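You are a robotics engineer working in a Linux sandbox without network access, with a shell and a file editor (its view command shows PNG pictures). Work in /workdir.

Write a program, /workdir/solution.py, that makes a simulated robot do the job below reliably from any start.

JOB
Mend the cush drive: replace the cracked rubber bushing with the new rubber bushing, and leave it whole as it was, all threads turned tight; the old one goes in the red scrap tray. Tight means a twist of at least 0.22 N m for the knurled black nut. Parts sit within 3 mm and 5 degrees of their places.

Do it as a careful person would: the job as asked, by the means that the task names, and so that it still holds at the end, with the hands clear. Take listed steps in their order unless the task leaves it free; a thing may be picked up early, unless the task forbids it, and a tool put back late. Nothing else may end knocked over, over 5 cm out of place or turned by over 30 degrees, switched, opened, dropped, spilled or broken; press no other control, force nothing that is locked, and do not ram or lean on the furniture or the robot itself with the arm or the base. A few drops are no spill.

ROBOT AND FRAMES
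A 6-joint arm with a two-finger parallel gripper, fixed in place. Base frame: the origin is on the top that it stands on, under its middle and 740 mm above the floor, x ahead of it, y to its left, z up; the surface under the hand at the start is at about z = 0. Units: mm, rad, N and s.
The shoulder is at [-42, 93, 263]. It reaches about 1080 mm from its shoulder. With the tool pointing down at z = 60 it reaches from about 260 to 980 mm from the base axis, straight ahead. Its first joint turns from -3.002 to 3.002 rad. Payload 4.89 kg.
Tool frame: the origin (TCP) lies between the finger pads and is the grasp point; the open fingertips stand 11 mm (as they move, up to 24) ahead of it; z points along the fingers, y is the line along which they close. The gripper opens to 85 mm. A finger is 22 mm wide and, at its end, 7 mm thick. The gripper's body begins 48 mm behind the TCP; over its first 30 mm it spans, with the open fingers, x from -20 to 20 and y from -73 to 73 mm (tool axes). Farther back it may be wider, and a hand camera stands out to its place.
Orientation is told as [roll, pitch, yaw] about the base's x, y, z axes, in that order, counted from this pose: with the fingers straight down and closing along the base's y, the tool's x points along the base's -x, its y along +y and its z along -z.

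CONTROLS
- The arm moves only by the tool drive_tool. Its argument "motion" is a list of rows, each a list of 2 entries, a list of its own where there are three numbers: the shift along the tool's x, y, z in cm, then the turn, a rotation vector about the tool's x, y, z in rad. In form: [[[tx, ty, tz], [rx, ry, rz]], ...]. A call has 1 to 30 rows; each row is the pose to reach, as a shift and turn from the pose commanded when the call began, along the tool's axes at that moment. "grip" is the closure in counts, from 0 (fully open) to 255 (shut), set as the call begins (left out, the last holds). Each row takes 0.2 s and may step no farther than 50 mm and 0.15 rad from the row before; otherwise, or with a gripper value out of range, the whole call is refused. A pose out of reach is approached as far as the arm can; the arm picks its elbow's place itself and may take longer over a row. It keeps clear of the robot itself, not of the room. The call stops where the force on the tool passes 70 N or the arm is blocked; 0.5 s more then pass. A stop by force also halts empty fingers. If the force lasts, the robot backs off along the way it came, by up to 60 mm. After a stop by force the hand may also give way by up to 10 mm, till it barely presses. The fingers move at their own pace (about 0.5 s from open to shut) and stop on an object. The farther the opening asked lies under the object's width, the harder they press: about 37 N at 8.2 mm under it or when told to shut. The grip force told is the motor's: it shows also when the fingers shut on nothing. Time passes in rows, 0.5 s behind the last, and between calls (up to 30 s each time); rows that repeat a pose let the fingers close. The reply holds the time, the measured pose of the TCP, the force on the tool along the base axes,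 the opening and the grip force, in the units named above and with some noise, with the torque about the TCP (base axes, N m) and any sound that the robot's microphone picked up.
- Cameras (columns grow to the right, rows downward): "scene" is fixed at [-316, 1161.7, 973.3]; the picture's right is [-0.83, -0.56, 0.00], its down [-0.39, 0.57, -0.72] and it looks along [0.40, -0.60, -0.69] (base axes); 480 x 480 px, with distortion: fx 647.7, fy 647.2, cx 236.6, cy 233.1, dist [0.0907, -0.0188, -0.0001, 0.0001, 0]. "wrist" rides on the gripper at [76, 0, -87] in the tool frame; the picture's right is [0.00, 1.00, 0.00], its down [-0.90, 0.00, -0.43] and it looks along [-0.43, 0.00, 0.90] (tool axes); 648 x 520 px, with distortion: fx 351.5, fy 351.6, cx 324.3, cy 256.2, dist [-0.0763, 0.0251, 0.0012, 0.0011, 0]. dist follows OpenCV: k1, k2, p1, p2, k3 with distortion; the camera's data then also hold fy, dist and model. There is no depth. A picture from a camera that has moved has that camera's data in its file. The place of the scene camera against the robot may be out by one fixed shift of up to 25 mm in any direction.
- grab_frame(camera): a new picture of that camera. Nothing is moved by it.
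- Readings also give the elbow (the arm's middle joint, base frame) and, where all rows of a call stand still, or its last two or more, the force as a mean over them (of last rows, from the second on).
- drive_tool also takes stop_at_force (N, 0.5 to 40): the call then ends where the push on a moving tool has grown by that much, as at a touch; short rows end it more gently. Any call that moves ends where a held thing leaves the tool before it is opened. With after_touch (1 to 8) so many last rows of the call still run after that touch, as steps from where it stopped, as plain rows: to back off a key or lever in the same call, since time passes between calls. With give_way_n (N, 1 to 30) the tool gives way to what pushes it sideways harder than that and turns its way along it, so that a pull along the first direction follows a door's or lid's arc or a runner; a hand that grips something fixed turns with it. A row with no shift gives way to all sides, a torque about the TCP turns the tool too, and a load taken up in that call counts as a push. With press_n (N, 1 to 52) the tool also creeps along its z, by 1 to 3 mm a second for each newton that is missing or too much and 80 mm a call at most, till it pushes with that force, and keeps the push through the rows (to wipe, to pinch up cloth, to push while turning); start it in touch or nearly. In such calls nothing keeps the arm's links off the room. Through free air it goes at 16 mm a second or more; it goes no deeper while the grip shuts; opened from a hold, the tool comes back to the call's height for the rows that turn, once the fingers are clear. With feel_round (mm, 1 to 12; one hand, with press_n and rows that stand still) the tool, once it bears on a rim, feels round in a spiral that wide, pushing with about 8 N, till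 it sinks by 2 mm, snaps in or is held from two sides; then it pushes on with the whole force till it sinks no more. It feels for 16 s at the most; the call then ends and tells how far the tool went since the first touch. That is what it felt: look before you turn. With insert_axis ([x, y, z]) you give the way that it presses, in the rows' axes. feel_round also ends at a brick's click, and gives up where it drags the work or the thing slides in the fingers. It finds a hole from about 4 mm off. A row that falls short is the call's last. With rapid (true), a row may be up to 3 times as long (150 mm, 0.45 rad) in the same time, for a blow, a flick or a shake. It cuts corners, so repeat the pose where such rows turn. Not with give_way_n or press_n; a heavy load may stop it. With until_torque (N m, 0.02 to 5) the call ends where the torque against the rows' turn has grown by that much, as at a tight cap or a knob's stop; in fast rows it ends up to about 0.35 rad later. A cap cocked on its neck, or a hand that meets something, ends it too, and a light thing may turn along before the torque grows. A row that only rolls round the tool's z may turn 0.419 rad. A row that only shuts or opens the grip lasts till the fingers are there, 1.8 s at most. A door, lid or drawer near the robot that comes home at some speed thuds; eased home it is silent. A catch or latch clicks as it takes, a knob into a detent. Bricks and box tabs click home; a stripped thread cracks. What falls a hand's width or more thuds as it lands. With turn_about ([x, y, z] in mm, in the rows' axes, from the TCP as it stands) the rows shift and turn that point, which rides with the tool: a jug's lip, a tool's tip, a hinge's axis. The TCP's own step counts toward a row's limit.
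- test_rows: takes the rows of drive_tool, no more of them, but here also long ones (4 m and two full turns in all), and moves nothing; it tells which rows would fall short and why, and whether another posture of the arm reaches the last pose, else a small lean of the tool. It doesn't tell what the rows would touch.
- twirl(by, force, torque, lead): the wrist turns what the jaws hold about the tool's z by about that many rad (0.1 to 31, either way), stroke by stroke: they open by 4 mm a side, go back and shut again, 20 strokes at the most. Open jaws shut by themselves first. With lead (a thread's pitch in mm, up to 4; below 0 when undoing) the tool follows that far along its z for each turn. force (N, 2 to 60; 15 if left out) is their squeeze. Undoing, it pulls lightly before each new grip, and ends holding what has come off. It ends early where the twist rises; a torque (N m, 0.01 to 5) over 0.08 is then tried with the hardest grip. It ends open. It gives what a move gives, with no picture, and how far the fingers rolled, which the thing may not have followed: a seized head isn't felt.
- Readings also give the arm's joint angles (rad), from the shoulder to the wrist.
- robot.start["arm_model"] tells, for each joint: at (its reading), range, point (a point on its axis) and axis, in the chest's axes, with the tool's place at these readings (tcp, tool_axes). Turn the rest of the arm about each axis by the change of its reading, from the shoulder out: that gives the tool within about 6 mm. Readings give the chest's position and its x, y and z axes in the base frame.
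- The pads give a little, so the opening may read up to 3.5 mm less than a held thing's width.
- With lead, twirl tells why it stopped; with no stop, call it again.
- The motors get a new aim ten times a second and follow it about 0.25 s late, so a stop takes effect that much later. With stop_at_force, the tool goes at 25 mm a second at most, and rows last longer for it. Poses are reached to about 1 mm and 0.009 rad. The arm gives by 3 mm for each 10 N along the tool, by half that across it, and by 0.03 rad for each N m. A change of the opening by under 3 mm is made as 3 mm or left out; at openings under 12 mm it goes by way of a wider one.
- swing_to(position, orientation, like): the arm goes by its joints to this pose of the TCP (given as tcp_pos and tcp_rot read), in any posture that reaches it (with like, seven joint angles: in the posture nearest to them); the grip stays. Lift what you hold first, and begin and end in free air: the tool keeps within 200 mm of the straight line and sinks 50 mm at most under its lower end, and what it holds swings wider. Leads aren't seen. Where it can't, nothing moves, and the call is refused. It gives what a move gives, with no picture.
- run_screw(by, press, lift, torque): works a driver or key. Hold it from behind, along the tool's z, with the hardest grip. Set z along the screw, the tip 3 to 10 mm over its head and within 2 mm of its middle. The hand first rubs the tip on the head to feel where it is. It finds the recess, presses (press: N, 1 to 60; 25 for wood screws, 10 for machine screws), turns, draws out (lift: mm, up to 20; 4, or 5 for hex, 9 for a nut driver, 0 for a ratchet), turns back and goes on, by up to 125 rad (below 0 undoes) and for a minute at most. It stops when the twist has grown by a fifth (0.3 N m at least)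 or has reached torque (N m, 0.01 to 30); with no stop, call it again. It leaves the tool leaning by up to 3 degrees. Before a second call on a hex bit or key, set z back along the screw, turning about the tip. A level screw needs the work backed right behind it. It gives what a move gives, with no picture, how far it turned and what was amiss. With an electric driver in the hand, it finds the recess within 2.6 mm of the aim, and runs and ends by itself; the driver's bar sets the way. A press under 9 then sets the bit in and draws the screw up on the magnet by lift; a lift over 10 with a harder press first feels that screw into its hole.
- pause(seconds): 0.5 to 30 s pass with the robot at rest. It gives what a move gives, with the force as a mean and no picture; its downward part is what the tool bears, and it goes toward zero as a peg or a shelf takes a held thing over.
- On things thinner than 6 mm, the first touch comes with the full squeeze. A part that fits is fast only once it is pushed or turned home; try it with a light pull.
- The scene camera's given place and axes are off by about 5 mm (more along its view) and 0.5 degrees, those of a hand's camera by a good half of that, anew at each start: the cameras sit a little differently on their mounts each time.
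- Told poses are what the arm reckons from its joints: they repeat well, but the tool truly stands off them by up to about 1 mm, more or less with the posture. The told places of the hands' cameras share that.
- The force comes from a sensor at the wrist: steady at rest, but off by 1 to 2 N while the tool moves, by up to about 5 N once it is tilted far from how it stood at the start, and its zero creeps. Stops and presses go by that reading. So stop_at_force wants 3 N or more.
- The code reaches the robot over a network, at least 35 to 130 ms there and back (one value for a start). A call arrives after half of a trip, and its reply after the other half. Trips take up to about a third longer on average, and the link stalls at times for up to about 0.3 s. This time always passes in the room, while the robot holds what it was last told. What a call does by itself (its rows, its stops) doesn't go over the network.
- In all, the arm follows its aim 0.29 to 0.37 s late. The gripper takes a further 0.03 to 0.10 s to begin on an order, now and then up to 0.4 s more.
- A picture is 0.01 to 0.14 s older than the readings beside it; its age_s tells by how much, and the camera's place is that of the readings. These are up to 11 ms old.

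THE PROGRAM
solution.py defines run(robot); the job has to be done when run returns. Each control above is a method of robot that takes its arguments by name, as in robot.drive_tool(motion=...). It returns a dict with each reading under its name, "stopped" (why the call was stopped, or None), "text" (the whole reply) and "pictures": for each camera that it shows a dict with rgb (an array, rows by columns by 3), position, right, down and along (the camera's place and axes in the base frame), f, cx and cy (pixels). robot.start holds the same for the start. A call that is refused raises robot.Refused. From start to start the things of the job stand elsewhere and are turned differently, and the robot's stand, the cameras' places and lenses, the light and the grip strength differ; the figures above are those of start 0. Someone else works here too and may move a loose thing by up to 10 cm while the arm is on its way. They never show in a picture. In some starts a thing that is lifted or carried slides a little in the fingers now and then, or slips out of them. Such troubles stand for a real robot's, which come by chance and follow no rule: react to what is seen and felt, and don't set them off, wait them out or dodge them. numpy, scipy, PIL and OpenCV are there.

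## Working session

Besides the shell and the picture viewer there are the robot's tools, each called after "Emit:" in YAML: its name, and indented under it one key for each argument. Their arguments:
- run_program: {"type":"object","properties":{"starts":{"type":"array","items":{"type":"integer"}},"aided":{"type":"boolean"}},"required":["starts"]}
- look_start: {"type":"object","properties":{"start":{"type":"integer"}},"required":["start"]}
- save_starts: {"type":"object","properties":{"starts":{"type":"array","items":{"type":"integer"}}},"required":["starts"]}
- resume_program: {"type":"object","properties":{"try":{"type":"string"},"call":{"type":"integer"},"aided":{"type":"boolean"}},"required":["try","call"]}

Start 0 reads:
clock: 0.0
tcp_pos: [353.3, 521.4, 354.1]
tcp_rot: [0.002, 0.0, -0.002]
contact_force: [0.2, 0.1, 0.2]
torque: [0.0, 0.03, 0.0]
width: 85.3
finger_force: 0.0
joint angles: [0.833, 0.236, 0.0, 1.541, 1.777, 1.571, 0.834]
elbow: [122.1, 78.0, 676.1]
chest position: [-0.0, 0.2, 263.1]
chest axes: [[1.0, 0.0, 0.0], [0.0, 1.0, 0.0], [0.0, 0.0, 1.0]]
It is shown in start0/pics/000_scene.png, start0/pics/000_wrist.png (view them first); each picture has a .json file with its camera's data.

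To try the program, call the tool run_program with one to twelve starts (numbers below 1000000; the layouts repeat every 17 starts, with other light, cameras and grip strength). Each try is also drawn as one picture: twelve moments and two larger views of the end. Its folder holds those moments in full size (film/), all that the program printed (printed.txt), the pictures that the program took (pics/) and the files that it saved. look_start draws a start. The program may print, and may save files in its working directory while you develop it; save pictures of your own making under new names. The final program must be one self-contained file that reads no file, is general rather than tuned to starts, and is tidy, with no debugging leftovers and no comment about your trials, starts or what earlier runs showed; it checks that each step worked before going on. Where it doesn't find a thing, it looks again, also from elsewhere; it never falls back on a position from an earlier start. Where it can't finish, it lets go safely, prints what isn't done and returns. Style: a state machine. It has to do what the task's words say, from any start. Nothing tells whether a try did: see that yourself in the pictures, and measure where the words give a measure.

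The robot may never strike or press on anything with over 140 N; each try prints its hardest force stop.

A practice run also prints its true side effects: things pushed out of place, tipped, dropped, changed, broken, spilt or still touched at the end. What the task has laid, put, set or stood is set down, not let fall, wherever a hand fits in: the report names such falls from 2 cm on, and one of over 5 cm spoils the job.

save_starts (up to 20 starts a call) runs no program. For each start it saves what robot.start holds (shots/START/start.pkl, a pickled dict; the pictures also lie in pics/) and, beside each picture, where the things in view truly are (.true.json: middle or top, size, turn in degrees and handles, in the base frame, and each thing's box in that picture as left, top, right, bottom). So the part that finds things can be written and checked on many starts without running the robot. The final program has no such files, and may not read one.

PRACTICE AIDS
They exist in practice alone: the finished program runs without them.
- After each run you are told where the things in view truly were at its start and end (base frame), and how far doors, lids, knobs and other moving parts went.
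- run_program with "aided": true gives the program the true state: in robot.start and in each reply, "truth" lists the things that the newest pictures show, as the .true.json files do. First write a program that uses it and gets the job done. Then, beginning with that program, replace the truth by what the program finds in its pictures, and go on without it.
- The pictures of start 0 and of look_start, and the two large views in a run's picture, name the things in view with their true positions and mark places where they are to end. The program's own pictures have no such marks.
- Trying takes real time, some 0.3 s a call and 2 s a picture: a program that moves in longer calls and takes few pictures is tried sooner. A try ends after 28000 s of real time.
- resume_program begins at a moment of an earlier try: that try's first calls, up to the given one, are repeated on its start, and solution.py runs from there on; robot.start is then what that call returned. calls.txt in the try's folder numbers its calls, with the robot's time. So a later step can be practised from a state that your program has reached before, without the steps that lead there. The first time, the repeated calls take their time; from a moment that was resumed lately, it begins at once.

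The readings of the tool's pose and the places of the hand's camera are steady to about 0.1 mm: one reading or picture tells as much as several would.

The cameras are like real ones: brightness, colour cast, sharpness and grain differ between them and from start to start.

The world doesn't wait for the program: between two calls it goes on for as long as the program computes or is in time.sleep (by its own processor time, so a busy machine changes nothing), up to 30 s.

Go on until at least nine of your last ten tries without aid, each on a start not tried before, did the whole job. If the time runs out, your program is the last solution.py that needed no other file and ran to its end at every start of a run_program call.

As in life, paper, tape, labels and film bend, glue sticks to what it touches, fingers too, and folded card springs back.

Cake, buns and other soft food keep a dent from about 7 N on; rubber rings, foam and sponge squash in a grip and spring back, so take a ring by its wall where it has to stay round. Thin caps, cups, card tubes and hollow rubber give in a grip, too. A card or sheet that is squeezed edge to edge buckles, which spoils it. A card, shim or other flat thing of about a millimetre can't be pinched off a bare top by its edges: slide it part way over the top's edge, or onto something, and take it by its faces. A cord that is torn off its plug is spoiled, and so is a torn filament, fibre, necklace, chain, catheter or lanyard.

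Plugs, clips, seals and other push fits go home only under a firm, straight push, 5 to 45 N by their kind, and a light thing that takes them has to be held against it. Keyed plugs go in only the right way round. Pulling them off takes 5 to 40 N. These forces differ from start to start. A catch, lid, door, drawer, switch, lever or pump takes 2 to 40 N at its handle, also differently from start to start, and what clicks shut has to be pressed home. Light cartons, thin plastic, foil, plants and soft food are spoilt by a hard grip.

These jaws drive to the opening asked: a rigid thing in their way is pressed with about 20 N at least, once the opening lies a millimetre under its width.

```bash
cd /workdir; ls -laR . | head -50; cat start0/pics/*.json; nproc; python3 -c "import cv2, scipy, numpy, sys; print(cv2.__version__, scipy.__version__, numpy.__version__, sys.version)"
```

```text
.:
total 16
drwxr-xr-x  4 agent agent 4096 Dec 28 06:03 .
drwxr-xr-x 22 root  root  4096 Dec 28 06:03 ..
drwxr-xr-x  2 agent agent 4096 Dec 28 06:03 pics
drwxr-xr-x  3 agent agent 4096 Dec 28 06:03 start0

./pics:
total 8
drwxr-xr-x 2 agent agent 4096 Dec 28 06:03 .
drwxr-xr-x 4 agent agent 4096 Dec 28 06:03 ..

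./start0:
total 12
drwxr-xr-x 3 agent agent 4096 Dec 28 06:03 .
drwxr-xr-x 4 agent agent 4096 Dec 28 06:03 ..
drwxr-xr-x 2 agent agent 4096 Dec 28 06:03 pics

./start0/pics:
total 772
drwxr-xr-x 2 agent agent   4096 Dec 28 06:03 .
drwxr-xr-x 3 agent agent   4096 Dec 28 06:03 ..
-rw-r--r-- 1 agent agent    275 Jan  1  1970 000_scene.json
-rw-r--r-- 1 agent agent 326622 Jan  1  1970 000_scene.png
-rw-r--r-- 1 agent agent    270 Jan  1  1970 000_wrist.json
-rw-r--r-- 1 agent agent 443637 Jan  1  1970 000_wrist.png
{"position": [-316.0, 1161.7, 973.3], "right": [-0.8297, -0.5582, 0.0], "down": [-0.3869, 0.575, -0.7209], "along": [0.4024, -0.5981, -0.693], "f": 647.7, "cx": 236.6, "cy": 233.1, "fy": 647.2, "dist": [0.0907, -0.0188, -0.0001, 0.0001, 0], "model": "radial", "age_s": 0.105}{"position": [277.2, 522.1, 441.3], "right": [0.0007, 1.0, 0.0007], "down": [0.9024, -0.0009, 0.4308], "along": [0.4308, 0.0004, -0.9024], "f": 351.5, "cx": 324.3, "cy": 256.2, "fy": 351.6, "dist": [-0.0763, 0.0251, 0.0012, 0.0011, 0], "model": "radial", "age_s": 0.117}2
4.12.0 1.16.1 2.3.5 3.13.15 (main, Aug  5 2026, 12:25:43) [GCC 15.3.0]
```

View /workdir/start0/pics/000_scene.png

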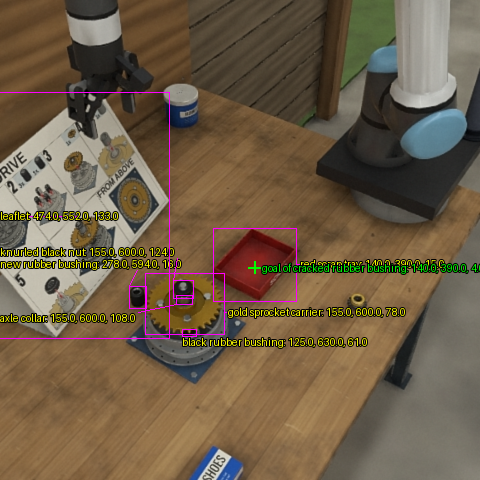

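View /workdir/start0/pics/000_wrist.png

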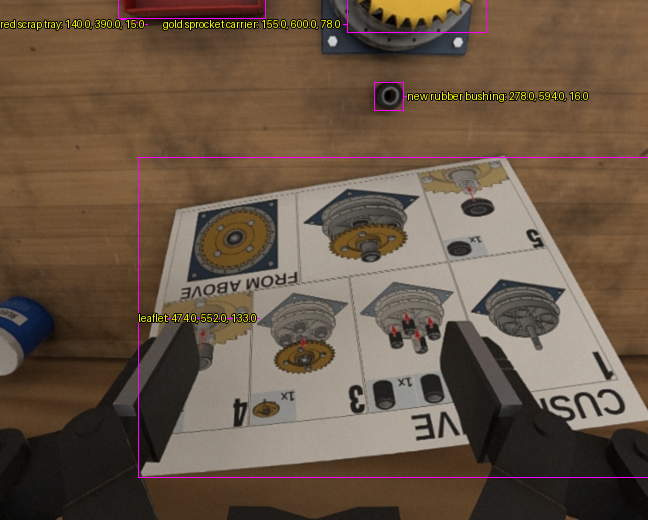

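Emit:
save_starts:
  starts: [0,1,2,3,4,5,6,7,8,9,10,11,12,13,14,15,16]

```text
shots/0: start.pkl, pics/000_scene.true.json, pics/000_wrist.true.json
shots/1: start.pkl, pics/000_scene.true.json, pics/000_wrist.true.json
shots/2: start.pkl, pics/000_scene.true.json, pics/000_wrist.true.json
shots/3: start.pkl, pics/000_scene.true.json, pics/000_wrist.true.json
shots/4: start.pkl, pics/000_scene.true.json, pics/000_wrist.true.json
shots/5: start.pkl, pics/000_scene.true.json, pics/000_wrist.true.json
shots/6: start.pkl, pics/000_scene.true.json, pics/000_wrist.true.json
shots/7: start.pkl, pics/000_scene.true.json, pics/000_wrist.true.json
shots/8: start.pkl, pics/000_scene.true.json, pics/000_wrist.true.json
shots/9: start.pkl, pics/000_scene.true.json, pics/000_wrist.true.json
shots/10: start.pkl, pics/000_scene.true.json, pics/000_wrist.true.json
shots/11: start.pkl, pics/000_scene.true.json, pics/000_wrist.true.json
shots/12: start.pkl, pics/000_scene.true.json, pics/000_wrist.true.json
shots/13: start.pkl, pics/000_scene.true.json, pics/000_wrist.true.json
shots/14: start.pkl, pics/000_scene.true.json, pics/000_wrist.true.json
shots/15: start.pkl, pics/000_scene.true.json, pics/000_wrist.true.json
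shots/16: start.pkl, pics/000_scene.true.json, pics/000_wrist.true.json
```

```bash
cd /workdir; ls -R shots | head -30; cat shots/0/pics/*.true.json; python3 -c "
import pickle
d=pickle.load(open('shots/0/start.pkl','rb'))
for k,v in d.items():
    if k!='pictures': print(k,':',v)
for k,v in d['pictures'].items(): print(k,{a:b for a,b in v.items() if a!='rgb'})
"
```

```text
shots:
0
1
10
11
12
13
14
15
16
2
3
4
5
6
7
8
9

shots/0:
pics
start.pkl

shots/0/pics:
000_scene.json
000_scene.png
000_scene.true.json
000_wrist.json
000_wrist.png
000_wrist.true.json
{"time_s": 0.0, "things": [{"name": "new rubber bushing", "centre": [278.0, 594.0, 16.0], "size": [28.0, 28.0, 32.0], "yaw": -83.0, "tilt": 0, "foot_top_z": [0.0, 32.0], "box": [129, 286, 146, 308]}, {"name": "black rubber bushing", "centre": [125.0, 630.0, 61.0], "size": [28.0, 28.0, 32.0], "yaw": -90.0, "tilt": 0, "foot_top_z": [45.0, 77.0], "box": [182, 329, 196, 336]}, {"name": "gold sprocket carrier", "centre": [155.0, 600.0, 78.0], "size": [138.0, 138.0, 42.0], "yaw": -90.0, "tilt": 0, "foot_top_z": [57.0, 99.0], "box": [145, 273, 224, 334]}, {"name": "axle collar", "centre": [155.0, 600.0, 108.0], "size": [26.0, 26.0, 18.0], "yaw": -90.0, "tilt": 0, "foot_top_z": [99.0, 117.0], "box": [176, 295, 192, 304]}, {"name": "knurled black nut", "centre": [155.0, 600.0, 124.0], "size": [34.0, 34.0, 14.0], "yaw": -90.0, "tilt": 0, "foot_top_z": [117.0, 131.0], "box": [173, 280, 193, 298]}, {"name": "red scrap tray inside", "top": [140.0, 390.0, 4.0], "size": [124.0, 94.0], "yaw": -90.0}, {"name": "leaflet", "centre": [474.0, 552.0, 133.0], "size": [420.0, 193.0, 265.0], "yaw": -81.0, "tilt": 0, "foot_top_z": [0.0, 265.0], "box": [-13, 92, 169, 338]}, {"name": "red scrap tray", "centre": [140.0, 390.0, 15.0], "size": [140.0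, 110.0, 30.0], "yaw": -90.0, "tilt": 0, "foot_top_z": [0.0, 30.0], "box": [213, 228, 296, 301]}]}{"time_s": 0.0, "things": [{"name": "new rubber bushing", "centre": [278.0, 594.0, 16.0], "size": [28.0, 28.0, 32.0], "yaw": -83.0, "tilt": 0, "foot_top_z": [0.0, 32.0], "box": [374, 82, 403, 110]}, {"name": "black rubber bushing", "centre": [125.0, 630.0, 61.0], "size": [28.0, 28.0, 32.0], "yaw": -90.0, "tilt": 0, "foot_top_z": [45.0, 77.0]}, {"name": "gold sprocket carrier", "centre": [155.0, 600.0, 78.0], "size": [138.0, 138.0, 42.0], "yaw": -90.0, "tilt": 0, "foot_top_z": [57.0, 99.0], "box": [347, -14, 486, 32]}, {"name": "axle collar", "centre": [155.0, 600.0, 108.0], "size": [26.0, 26.0, 18.0], "yaw": -90.0, "tilt": 0, "foot_top_z": [99.0, 117.0]}, {"name": "knurled black nut", "centre": [155.0, 600.0, 124.0], "size": [34.0, 34.0, 14.0], "yaw": -90.0, "tilt": 0, "foot_top_z": [117.0, 131.0]}, {"name": "red scrap tray inside", "top": [140.0, 390.0, 4.0], "size": [124.0, 94.0], "yaw": -90.0}, {"name": "leaflet", "centre": [474.0, 552.0, 133.0], "size": [420.0, 193.0, 265.0], "yaw": -81.0, "tilt": 0, "foot_top_z": [0.0, 265.0], "box": [138, 157, 652, 477]}, {"name": "red scrap tray", "centre": [140.0, 390.0, 15.0], "size": [140.0, 110.0, 30.0], "yaw": -90.0, "tilt": 0, "foot_top_z": [0.0, 30.0], "box": [118, -13, 265, 18]}]}stopped : None
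text : clock: 0.0
tcp_pos: [353.3, 521.4, 354.1]
tcp_rot: [0.002, 0.0, -0.002]
contact_force: [0.2, 0.1, 0.2]
torque: [0.0, 0.03, 0.0]
width: 85.3
finger_force: 0.0
joint angles: [0.833, 0.236, 0.0, 1.541, 1.777, 1.571, 0.834]
elbow: [122.1, 78.0, 676.1]
chest position: [-0.0, 0.2, 263.1]
chest axes: [[1.0, 0.0, 0.0], [0.0, 1.0, 0.0], [0.0, 0.0, 1.0]]
clock : 0.0
tcp_pos : [353.3, 521.4, 354.1]
tcp_rot : [0.002, 0.0, -0.002]
contact_force : [0.2, 0.1, 0.2]
torque : [0.0, 0.03, 0.0]
width : 85.3
finger_force : 0.0
joint angles : [0.833, 0.236, 0.0, 1.541, 1.777, 1.571, 0.834]
elbow : [122.1, 78.0, 676.1]
chest position : [-0.0, 0.2, 263.1]
chest axes : [[1.0, 0.0, 0.0], [0.0, 1.0, 0.0], [0.0, 0.0, 1.0]]
arm_model : {'at': [0.83235, 0.23562, 0.0, 1.54113, 1.77727, 1.56992, 0.83392], 'range': [[-2.96706, 2.96706], [-1.65806, 1.95477], [0.0, 0.0], [0.03491, 2.86234], [-1.15192, 4.76475], [-2.96706, 2.96706], [-3.05433, 3.05433]], 'point': [[60.0, 0.0, 0.0], [-42.0, 92.9, 0.0], [-42.0, 92.9, 0.0], [121.6, 78.1, 413.3], [379.9, 361.8, 333.1], [286.0, 447.3, 333.1], [353.3, 521.4, 233.2]], 'axis': [[0.0, 0.0, 1.0], [-0.7395, 0.6732, 0.0], [0.0, 0.0, 0.0], [-0.7395, 0.6732, 0.0], [0.7395, -0.6732, 0.0], [-0.6732, -0.7395, -0.0005], [-0.0003, 0.0009, -1.0]], 'slides': [False, False, False, False, False, False, False], 'tcp': [353.3, 521.5, 91.1], 'tool_axes': [[-1.0, 0.0016, 0.0003], [0.0016, 1.0, 0.0009], [-0.0003, 0.0009, -1.0]]}
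scene {'position': array([-316. , 1161.7,  973.3]), 'right': array([-0.8297, -0.5582,  0.    ]), 'down': array([-0.3869,  0.575 , -0.7209]), 'along': array([ 0.4024, -0.5981, -0.693 ]), 'f': 647.7, 'cx': 236.6, 'cy': 233.1, 'fy': 647.2, 'dist': array([ 0.0907, -0.0188, -0.0001,  0.0001,  0.    ]), 'model': 'radial', 'age_s': 0.105}
wrist {'position': array([277.2, 522.1, 441.3]), 'right': array([7.e-04, 1.e+00, 7.e-04]), 'down': array([ 9.024e-01, -9.000e-04,  4.308e-01]), 'along': array([ 4.308e-01,  4.000e-04, -9.024e-01]), 'f': 351.5, 'cx': 324.3, 'cy': 256.2, 'fy': 351.6, 'dist': array([-0.0763,  0.0251,  0.0012,  0.0011,  0.    ]), 'model': 'radial', 'age_s': 0.117}
```

```bash
cd /workdir; mkdir -p view; python3 -c "
import pickle, numpy as np, json, cv2
sc=[];wr=[]
for s in range(17):
    d=pickle.load(open(f'shots/{s}/start.pkl','rb'))
    sc.append(d['pictures']['scene']['rgb']); wr.append(d['pictures']['wrist']['rgb'])
    print(s,d['tcp_pos'],d['tcp_rot'],d['joint angles'],d['pictures']['scene']['position'],d['pictures']['scene']['f'],d['pictures']['wrist']['f'], d['chest position'])
    seen={}
    for c in ['scene','wrist']:
        for t in json.load(open(f'shots/{s}/pics/000_{c}.true.json'))['things']:
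            seen[(t['name'],tuple(t.get('centre',t.get('top'))))]=t
    for t in seen.values(): print('    ',t['name'],t.get('centre',t.get('top')),t['size'],t['yaw'])
def grid(L,n):
    while len(L)%n: L.append(np.zeros_like(L[0]))
    return np.vstack([np.hstack(L[i:i+n]) for i in range(0,len(L),n)])
cv2.imwrite('view/sc_a.png',grid(sc[:9],3)[:,:,::-1])
cv2.imwrite('view/sc_b.png',grid(sc[9:],3)[:,:,::-1])
cv2.imwrite('view/wr_a.png',grid(wr[:9],3)[:,:,::-1])
cv2.imwrite('view/wr_b.png',grid(wr[9:],3)[:,:,::-1])
"
```

```text
0 [353.3, 521.4, 354.1] [0.002, 0.0, -0.002] [0.833, 0.236, 0.0, 1.541, 1.777, 1.571, 0.834] [-316.  1161.7  973.3] 647.7 351.5 [-0.0, 0.2, 263.1]
     new rubber bushing [278.0, 594.0, 16.0] [28.0, 28.0, 32.0] -83.0
     black rubber bushing [125.0, 630.0, 61.0] [28.0, 28.0, 32.0] -90.0
     gold sprocket carrier [155.0, 600.0, 78.0] [138.0, 138.0, 42.0] -90.0
     axle collar [155.0, 600.0, 108.0] [26.0, 26.0, 18.0] -90.0
     knurled black nut [155.0, 600.0, 124.0] [34.0, 34.0, 14.0] -90.0
     red scrap tray inside [140.0, 390.0, 4.0] [124.0, 94.0] -90.0
     leaflet [474.0, 552.0, 133.0] [420.0, 193.0, 265.0] -81.0
     red scrap tray [140.0, 390.0, 15.0] [140.0, 110.0, 30.0] -90.0
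1 [200.4, -424.4, 362.5] [0.0, 0.0, 0.0] [-1.555, -0.134, 0.0, 1.909, 1.775, 1.571, -1.555] [ 640.9 -900.8  804.6] 495.4 351.5 [-0.0, -0.1, 263.1]
     new rubber bushing [671.0, -338.0, 16.0] [28.0, 28.0, 32.0] 127.0
     black rubber bushing [492.0, -315.0, 61.0] [28.0, 28.0, 32.0] -45.0
     gold sprocket carrier [534.0, -315.0, 78.0] [138.0, 138.0, 42.0] -45.0
     axle collar [534.0, -315.0, 108.0] [26.0, 26.0, 18.0] -45.0
     knurled black nut [534.0, -315.0, 124.0] [34.0, 34.0, 14.0] -45.0
     cracked rubber bushing [534.0, -357.0, 61.0] [28.0, 28.0, 32.0] -45.0
     red scrap tray inside [672.0, -474.0, 4.0] [124.0, 94.0] -45.0
     blue brake shoes box [230.0, -308.0, 16.0] [110.0, 55.0, 32.0] -43.0
2 [-4.8, -539.5, 365.0] [0.0, 0.0, 0.0] [-1.939, 0.099, 0.0, 1.674, 1.775, 1.571, -1.941] [-619.9 -335.7  814.3] 647.7 351.5 [-0.0, 0.0, 263.0]
     new rubber bushing [261.0, -476.0, 16.0] [28.0, 28.0, 32.0] -167.0
     black rubber bushing [350.0, -456.0, 61.0] [28.0, 28.0, 32.0] -45.0
     gold sprocket carrier [392.0, -456.0, 78.0] [138.0, 138.0, 42.0] -45.0
     axle collar [392.0, -456.0, 108.0] [26.0, 26.0, 18.0] -45.0
     knurled black nut [392.0, -456.0, 124.0] [34.0, 34.0, 14.0] -45.0
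     red scrap tray inside [530.0, -615.0, 4.0] [124.0, 94.0] -45.0
     blue brake shoes box [88.0, -449.0, 16.0] [110.0, 55.0, 32.0] -43.0
3 [429.5, -78.6, 325.0] [0.0, 0.002, -0.002] [-0.571, -0.298, 0.0, 2.133, 1.834, 1.573, -0.571] [  352.3 -1052.2   747.8] 586.9 351.5 [-0.2, 0.2, 263.1]
     new rubber bushing [398.0, -404.0, 16.0] [28.0, 28.0, 32.0] 25.0
     black rubber bushing [534.0, -273.0, 61.0] [28.0, 28.0, 32.0] -45.0
     black rubber bushing [492.0, -315.0, 61.0] [28.0, 28.0, 32.0] -45.0
     gold sprocket carrier [534.0, -315.0, 78.0] [138.0, 138.0, 42.0] -45.0
     axle collar [534.0, -315.0, 108.0] [26.0, 26.0, 18.0] -45.0
     knurled black nut [534.0, -315.0, 124.0] [34.0, 34.0, 14.0] -45.0
     cracked rubber bushing [534.0, -357.0, 61.0] [28.0, 28.0, 32.0] -45.0
     red scrap tray inside [672.0, -474.0, 4.0] [124.0, 94.0] -45.0
     leaflet [699.0, -61.0, 133.0] [420.0, 193.0, 265.0] -61.0
     blue brake shoes box [230.0, -308.0, 16.0] [110.0, 55.0, 32.0] -43.0
4 [458.8, -308.2, 353.2] [0.0, 0.0, 0.0] [-0.927, 0.012, 0.0, 1.798, 1.81, 1.571, -0.927] [1038.9 -648.   658.5] 470.9 351.5 [0.2, 0.1, 263.0]
     new rubber bushing [650.0, -351.0, 16.0] [28.0, 28.0, 32.0] 18.0
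     black rubber bushing [491.0, -399.0, 61.0] [28.0, 28.0, 32.0] 135.0
     black rubber bushing [533.0, -357.0, 61.0] [28.0, 28.0, 32.0] 135.0
     gold sprocket carrier [491.0, -357.0, 78.0] [138.0, 138.0, 42.0] 135.0
     axle collar [491.0, -357.0, 108.0] [26.0, 26.0, 18.0] 135.0
     knurled black nut [491.0, -357.0, 124.0] [34.0, 34.0, 14.0] 135.0
     red scrap tray inside [354.0, -198.0, 4.0] [124.0, 94.0] 135.0
     leaflet [231.0, -452.0, 133.0] [420.0, 193.0, 265.0] 117.0
     red scrap tray [354.0, -198.0, 15.0] [140.0, 110.0, 30.0] 135.0
     small yellow marked gear [484.0, -25.0, 9.0] [37.0, 38.0, 18.0] 130.0
5 [558.6, 293.8, 329.5] [0.0, -0.002, 0.002] [0.298, 0.204, 0.0, 1.646, 1.85, 1.571, 0.298] [ 164.9 -697.5  370.5] 461.7 351.5 [0.0, -0.1, 262.9]
     new rubber bushing [463.0, -139.0, 16.0] [28.0, 28.0, 32.0] -42.0
     black rubber bushing [570.0, -115.0, 61.0] [28.0, 28.0, 32.0] 0.0
     black rubber bushing [570.0, -175.0, 61.0] [28.0, 28.0, 32.0] 0.0
     gold sprocket carrier [600.0, -145.0, 78.0] [138.0, 138.0, 42.0] 0.0
     axle collar [600.0, -145.0, 108.0] [26.0, 26.0, 18.0] 0.0
     knurled black nut [600.0, -145.0, 124.0] [34.0, 34.0, 14.0] 0.0
     cracked rubber bushing [630.0, -175.0, 61.0] [28.0, 28.0, 32.0] 0.0
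     red scrap tray inside [810.0, -160.0, 4.0] [124.0, 94.0] 0.0
     leaflet [709.0, 156.0, 133.0] [420.0, 193.0, 265.0] 7.0
6 [552.5, -216.2, 368.9] [0.0, -0.002, -0.002] [-0.665, 0.086, 0.0, 1.681, 1.766, 1.571, -0.665] [1284.4 -773.1  839.2] 647.7 351.5 [-0.1, -0.1, 263.0]
     new rubber bushing [311.0, -394.0, 16.0] [28.0, 28.0, 32.0] -98.0
     black rubber bushing [456.0, -434.0, 61.0] [28.0, 28.0, 32.0] 135.0
     black rubber bushing [498.0, -392.0, 61.0] [28.0, 28.0, 32.0] 135.0
     gold sprocket carrier [456.0, -392.0, 78.0] [138.0, 138.0, 42.0] 135.0
     axle collar [456.0, -392.0, 108.0] [26.0, 26.0, 18.0] 135.0
     knurled black nut [456.0, -392.0, 124.0] [34.0, 34.0, 14.0] 135.0
     red scrap tray inside [318.0, -233.0, 4.0] [124.0, 94.0] 135.0
     small yellow marked gear [449.0, -60.0, 9.0] [37.0, 38.0, 18.0] 130.0
     red scrap tray [318.0, -233.0, 15.0] [140.0, 110.0, 30.0] 135.0
     blue brake shoes box [760.0, -399.0, 16.0] [110.0, 55.0, 32.0] 137.0
7 [361.7, -339.7, 330.3] [0.0, 0.0, 0.002] [-1.143, -0.098, 0.0, 1.962, 1.866, 1.571, -1.145] [1156.3 -379.1 1030.8] 647.7 351.5 [-0.3, -0.0, 263.2]
     new rubber bushing [525.0, -417.0, 16.0] [28.0, 28.0, 32.0] -74.0
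     black rubber bushing [463.0, -357.0, 61.0] [28.0, 28.0, 32.0] 135.0
     gold sprocket carrier [421.0, -357.0, 78.0] [138.0, 138.0, 42.0] 135.0
     axle collar [421.0, -357.0, 108.0] [26.0, 26.0, 18.0] 135.0
     knurled black nut [421.0, -357.0, 124.0] [34.0, 34.0, 14.0] 135.0
     red scrap tray inside [283.0, -198.0, 4.0] [124.0, 94.0] 135.0
     leaflet [247.0, -491.0, 133.0] [420.0, 193.0, 265.0] 136.0
     red scrap tray [283.0, -198.0, 15.0] [140.0, 110.0, 30.0] 135.0
8 [463.6, -183.6, 424.4] [-0.002, 0.0, 0.0] [-0.733, -0.164, 0.0, 1.775, 1.613, 1.571, -0.733] [ 900.1 -148.1  735.1] 538.6 351.5 [0.0, -0.1, 263.0]
     new rubber bushing [257.0, -360.0, 16.0] [28.0, 28.0, 32.0] -82.0
     black rubber bushing [463.0, -357.0, 61.0] [28.0, 28.0, 32.0] 135.0
     gold sprocket carrier [421.0, -357.0, 78.0] [138.0, 138.0, 42.0] 135.0
     axle collar [421.0, -357.0, 108.0] [26.0, 26.0, 18.0] 135.0
     knurled black nut [421.0, -357.0, 124.0] [34.0, 34.0, 14.0] 135.0
     red scrap tray inside [283.0, -198.0, 4.0] [124.0, 94.0] 135.0
     small yellow marked gear [414.0, -25.0, 9.0] [37.0, 38.0, 18.0] 130.0
9 [581.3, 65.3, 340.3] [0.0, -0.002, -0.002] [-0.133, 0.07, 0.0, 1.772, 1.843, 1.571, -0.131] [  393.3 -1069.1  1088.8] 647.7 351.5 [0.1, -0.0, 263.0]
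     new rubber bushing [561.0, -194.0, 16.0] [28.0, 28.0, 32.0] 79.0
     black rubber bushing [534.0, -273.0, 61.0] [28.0, 28.0, 32.0] -45.0
     gold sprocket carrier [534.0, -315.0, 78.0] [138.0, 138.0, 42.0] -45.0
     axle collar [534.0, -315.0, 108.0] [26.0, 26.0, 18.0] -45.0
     knurled black nut [534.0, -315.0, 124.0] [34.0, 34.0, 14.0] -45.0
     cracked rubber bushing [534.0, -357.0, 61.0] [28.0, 28.0, 32.0] -45.0
     red scrap tray inside [672.0, -474.0, 4.0] [124.0, 94.0] -45.0
     leaflet [812.0, -148.0, 133.0] [420.0, 193.0, 265.0] -62.0
10 [372.4, 220.8, 340.8] [0.0, 0.002, 0.0] [0.257, -0.295, 0.0, 2.089, 1.792, 1.571, 0.257] [1263.2  143.6  652.5] 541.5 351.5 [0.2, -0.1, 263.0]
     new rubber bushing [893.0, -121.0, 16.0] [28.0, 28.0, 32.0] -179.0
     black rubber bushing [630.0, -85.0, 61.0] [28.0, 28.0, 32.0] -180.0
     black rubber bushing [630.0, -25.0, 61.0] [28.0, 28.0, 32.0] -180.0
     gold sprocket carrier [600.0, -55.0, 78.0] [138.0, 138.0, 42.0] -180.0
     axle collar [600.0, -55.0, 108.0] [26.0, 26.0, 18.0] -180.0
     knurled black nut [600.0, -55.0, 124.0] [34.0, 34.0, 14.0] -180.0
     cracked rubber bushing [570.0, -25.0, 61.0] [28.0, 28.0, 32.0] -180.0
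     red scrap tray inside [390.0, -40.0, 4.0] [124.0, 94.0] -180.0
     small yellow marked gear [360.0, 175.0, 9.0] [37.0, 38.0, 18.0] 175.0
     red scrap tray [390.0, -40.0, 15.0] [140.0, 110.0, 30.0] -180.0
11 [525.4, 106.2, 335.6] [-0.002, 0.0, -0.002] [-0.059, -0.042, 0.0, 1.897, 1.854, 1.573, -0.058] [1017.6  525.3  675.6] 460.9 351.5 [0.1, 0.2, 263.0]
     new rubber bushing [745.0, 52.0, 16.0] [28.0, 28.0, 32.0] -122.0
     black rubber bushing [630.0, 125.0, 61.0] [28.0, 28.0, 32.0] 180.0
     gold sprocket carrier [600.0, 95.0, 78.0] [138.0, 138.0, 42.0] 180.0
     axle collar [600.0, 95.0, 108.0] [26.0, 26.0, 18.0] 180.0
     knurled black nut [600.0, 95.0, 124.0] [34.0, 34.0, 14.0] 180.0
     red scrap tray inside [390.0, 110.0, 4.0] [124.0, 94.0] 180.0
     red scrap tray [390.0, 110.0, 15.0] [140.0, 110.0, 30.0] 180.0
     leaflet [689.0, -173.0, 133.0] [420.0, 193.0, 265.0] -165.0
     small yellow marked gear [360.0, 325.0, 9.0] [37.0, 38.0, 18.0] 174.0
12 [217.6, -518.9, 423.2] [0.0, 0.0, 0.002] [-1.525, 0.08, 0.0, 1.545, 1.625, 1.571, -1.527] [652.7 190.5 882.4] 506.3 351.5 [0.0, 0.2, 263.0]
     new rubber bushing [645.0, -273.0, 16.0] [28.0, 28.0, 32.0] 76.0
     black rubber bushing [449.0, -357.0, 61.0] [28.0, 28.0, 32.0] 135.0
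     gold sprocket carrier [491.0, -357.0, 78.0] [138.0, 138.0, 42.0] 135.0
     axle collar [491.0, -357.0, 108.0] [26.0, 26.0, 18.0] 135.0
     knurled black nut [491.0, -357.0, 124.0] [34.0, 34.0, 14.0] 135.0
     cracked rubber bushing [491.0, -315.0, 61.0] [28.0, 28.0, 32.0] 135.0
     red scrap tray inside [354.0, -198.0, 4.0] [124.0, 94.0] 135.0
     leaflet [312.0, -566.0, 133.0] [420.0, 193.0, 265.0] 118.0
13 [255.9, 554.9, 372.5] [0.0, 0.0, 0.0] [1.002, 0.204, 0.0, 1.532, 1.737, 1.571, 1.002] [-157.3 1094.9  811.8] 450.7 351.5 [0.1, -0.2, 263.0]
     new rubber bushing [291.0, 696.0, 16.0] [28.0, 28.0, 32.0] -148.0
     black rubber bushing [125.0, 630.0, 61.0] [28.0, 28.0, 32.0] -90.0
     gold sprocket carrier [155.0, 600.0, 78.0] [138.0, 138.0, 42.0] -90.0
     axle collar [155.0, 600.0, 108.0] [26.0, 26.0, 18.0] -90.0
     knurled black nut [155.0, 600.0, 124.0] [34.0, 34.0, 14.0] -90.0
     red scrap tray inside [140.0, 390.0, 4.0] [124.0, 94.0] -90.0
     leaflet [487.0, 698.0, 133.0] [420.0, 193.0, 265.0] -101.0
     red scrap tray [140.0, 390.0, 15.0] [140.0, 110.0, 30.0] -90.0
14 [407.4, 241.8, 401.4] [-0.002, 0.0, 0.002] [0.288, -0.209, 0.0, 1.869, 1.66, 1.573, 0.286] [-171.6  416.3  827.2] 523.9 351.5 [0.1, -0.2, 263.1]
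     new rubber bushing [348.0, 360.0, 16.0] [28.0, 28.0, 32.0] 40.0
     black rubber bushing [357.0, 449.0, 61.0] [28.0, 28.0, 32.0] -135.0
     gold sprocket carrier [357.0, 491.0, 78.0] [138.0, 138.0, 42.0] -135.0
     axle collar [357.0, 491.0, 108.0] [26.0, 26.0, 18.0] -135.0
     knurled black nut [357.0, 491.0, 124.0] [34.0, 34.0, 14.0] -135.0
     cracked rubber bushing [315.0, 491.0, 61.0] [28.0, 28.0, 32.0] -135.0
     red scrap tray inside [198.0, 354.0, 4.0] [124.0, 94.0] -135.0
     leaflet [488.0, 238.0, 133.0] [420.0, 193.0, 265.0] -144.0
15 [222.0, -558.1, 319.8] [0.0, 0.0, 0.0] [-1.52, 0.216, 0.0, 1.655, 1.871, 1.571, -1.52] [1084.1 -387.8  865.7] 448.0 351.5 [-0.2, 0.1, 263.1]
     new rubber bushing [733.0, -216.0, 16.0] [28.0, 28.0, 32.0] -100.0
     black rubber bushing [569.0, -322.0, 61.0] [28.0, 28.0, 32.0] 135.0
     gold sprocket carrier [527.0, -322.0, 78.0] [138.0, 138.0, 42.0] 135.0
     axle collar [527.0, -322.0, 108.0] [26.0, 26.0, 18.0] 135.0
     knurled black nut [527.0, -322.0, 124.0] [34.0, 34.0, 14.0] 135.0
     red scrap tray inside [389.0, -163.0, 4.0] [124.0, 94.0] 135.0
     leaflet [241.0, -437.0, 133.0] [420.0, 193.0, 265.0] 128.0
16 [352.7, 478.7, 368.4] [0.0, 0.0, 0.0] [0.78, 0.141, 0.0, 1.618, 1.758, 1.571, 0.78] [-199.3 1041.8  659.8] 570.7 351.5 [-0.0, 0.0, 263.1]
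     new rubber bushing [207.0, 775.0, 16.0] [28.0, 28.0, 32.0] -93.0
     black rubber bushing [175.0, 580.0, 61.0] [28.0, 28.0, 32.0] -90.0
     gold sprocket carrier [205.0, 550.0, 78.0] [138.0, 138.0, 42.0] -90.0
     axle collar [205.0, 550.0, 108.0] [26.0, 26.0, 18.0] -90.0
     knurled black nut [205.0, 550.0, 124.0] [34.0, 34.0, 14.0] -90.0
     red scrap tray inside [190.0, 340.0, 4.0] [124.0, 94.0] -90.0
     leaflet [423.0, 497.0, 133.0] [420.0, 193.0, 265.0] -90.0
     red scrap tray [190.0, 340.0, 15.0] [140.0, 110.0, 30.0] -90.0
```

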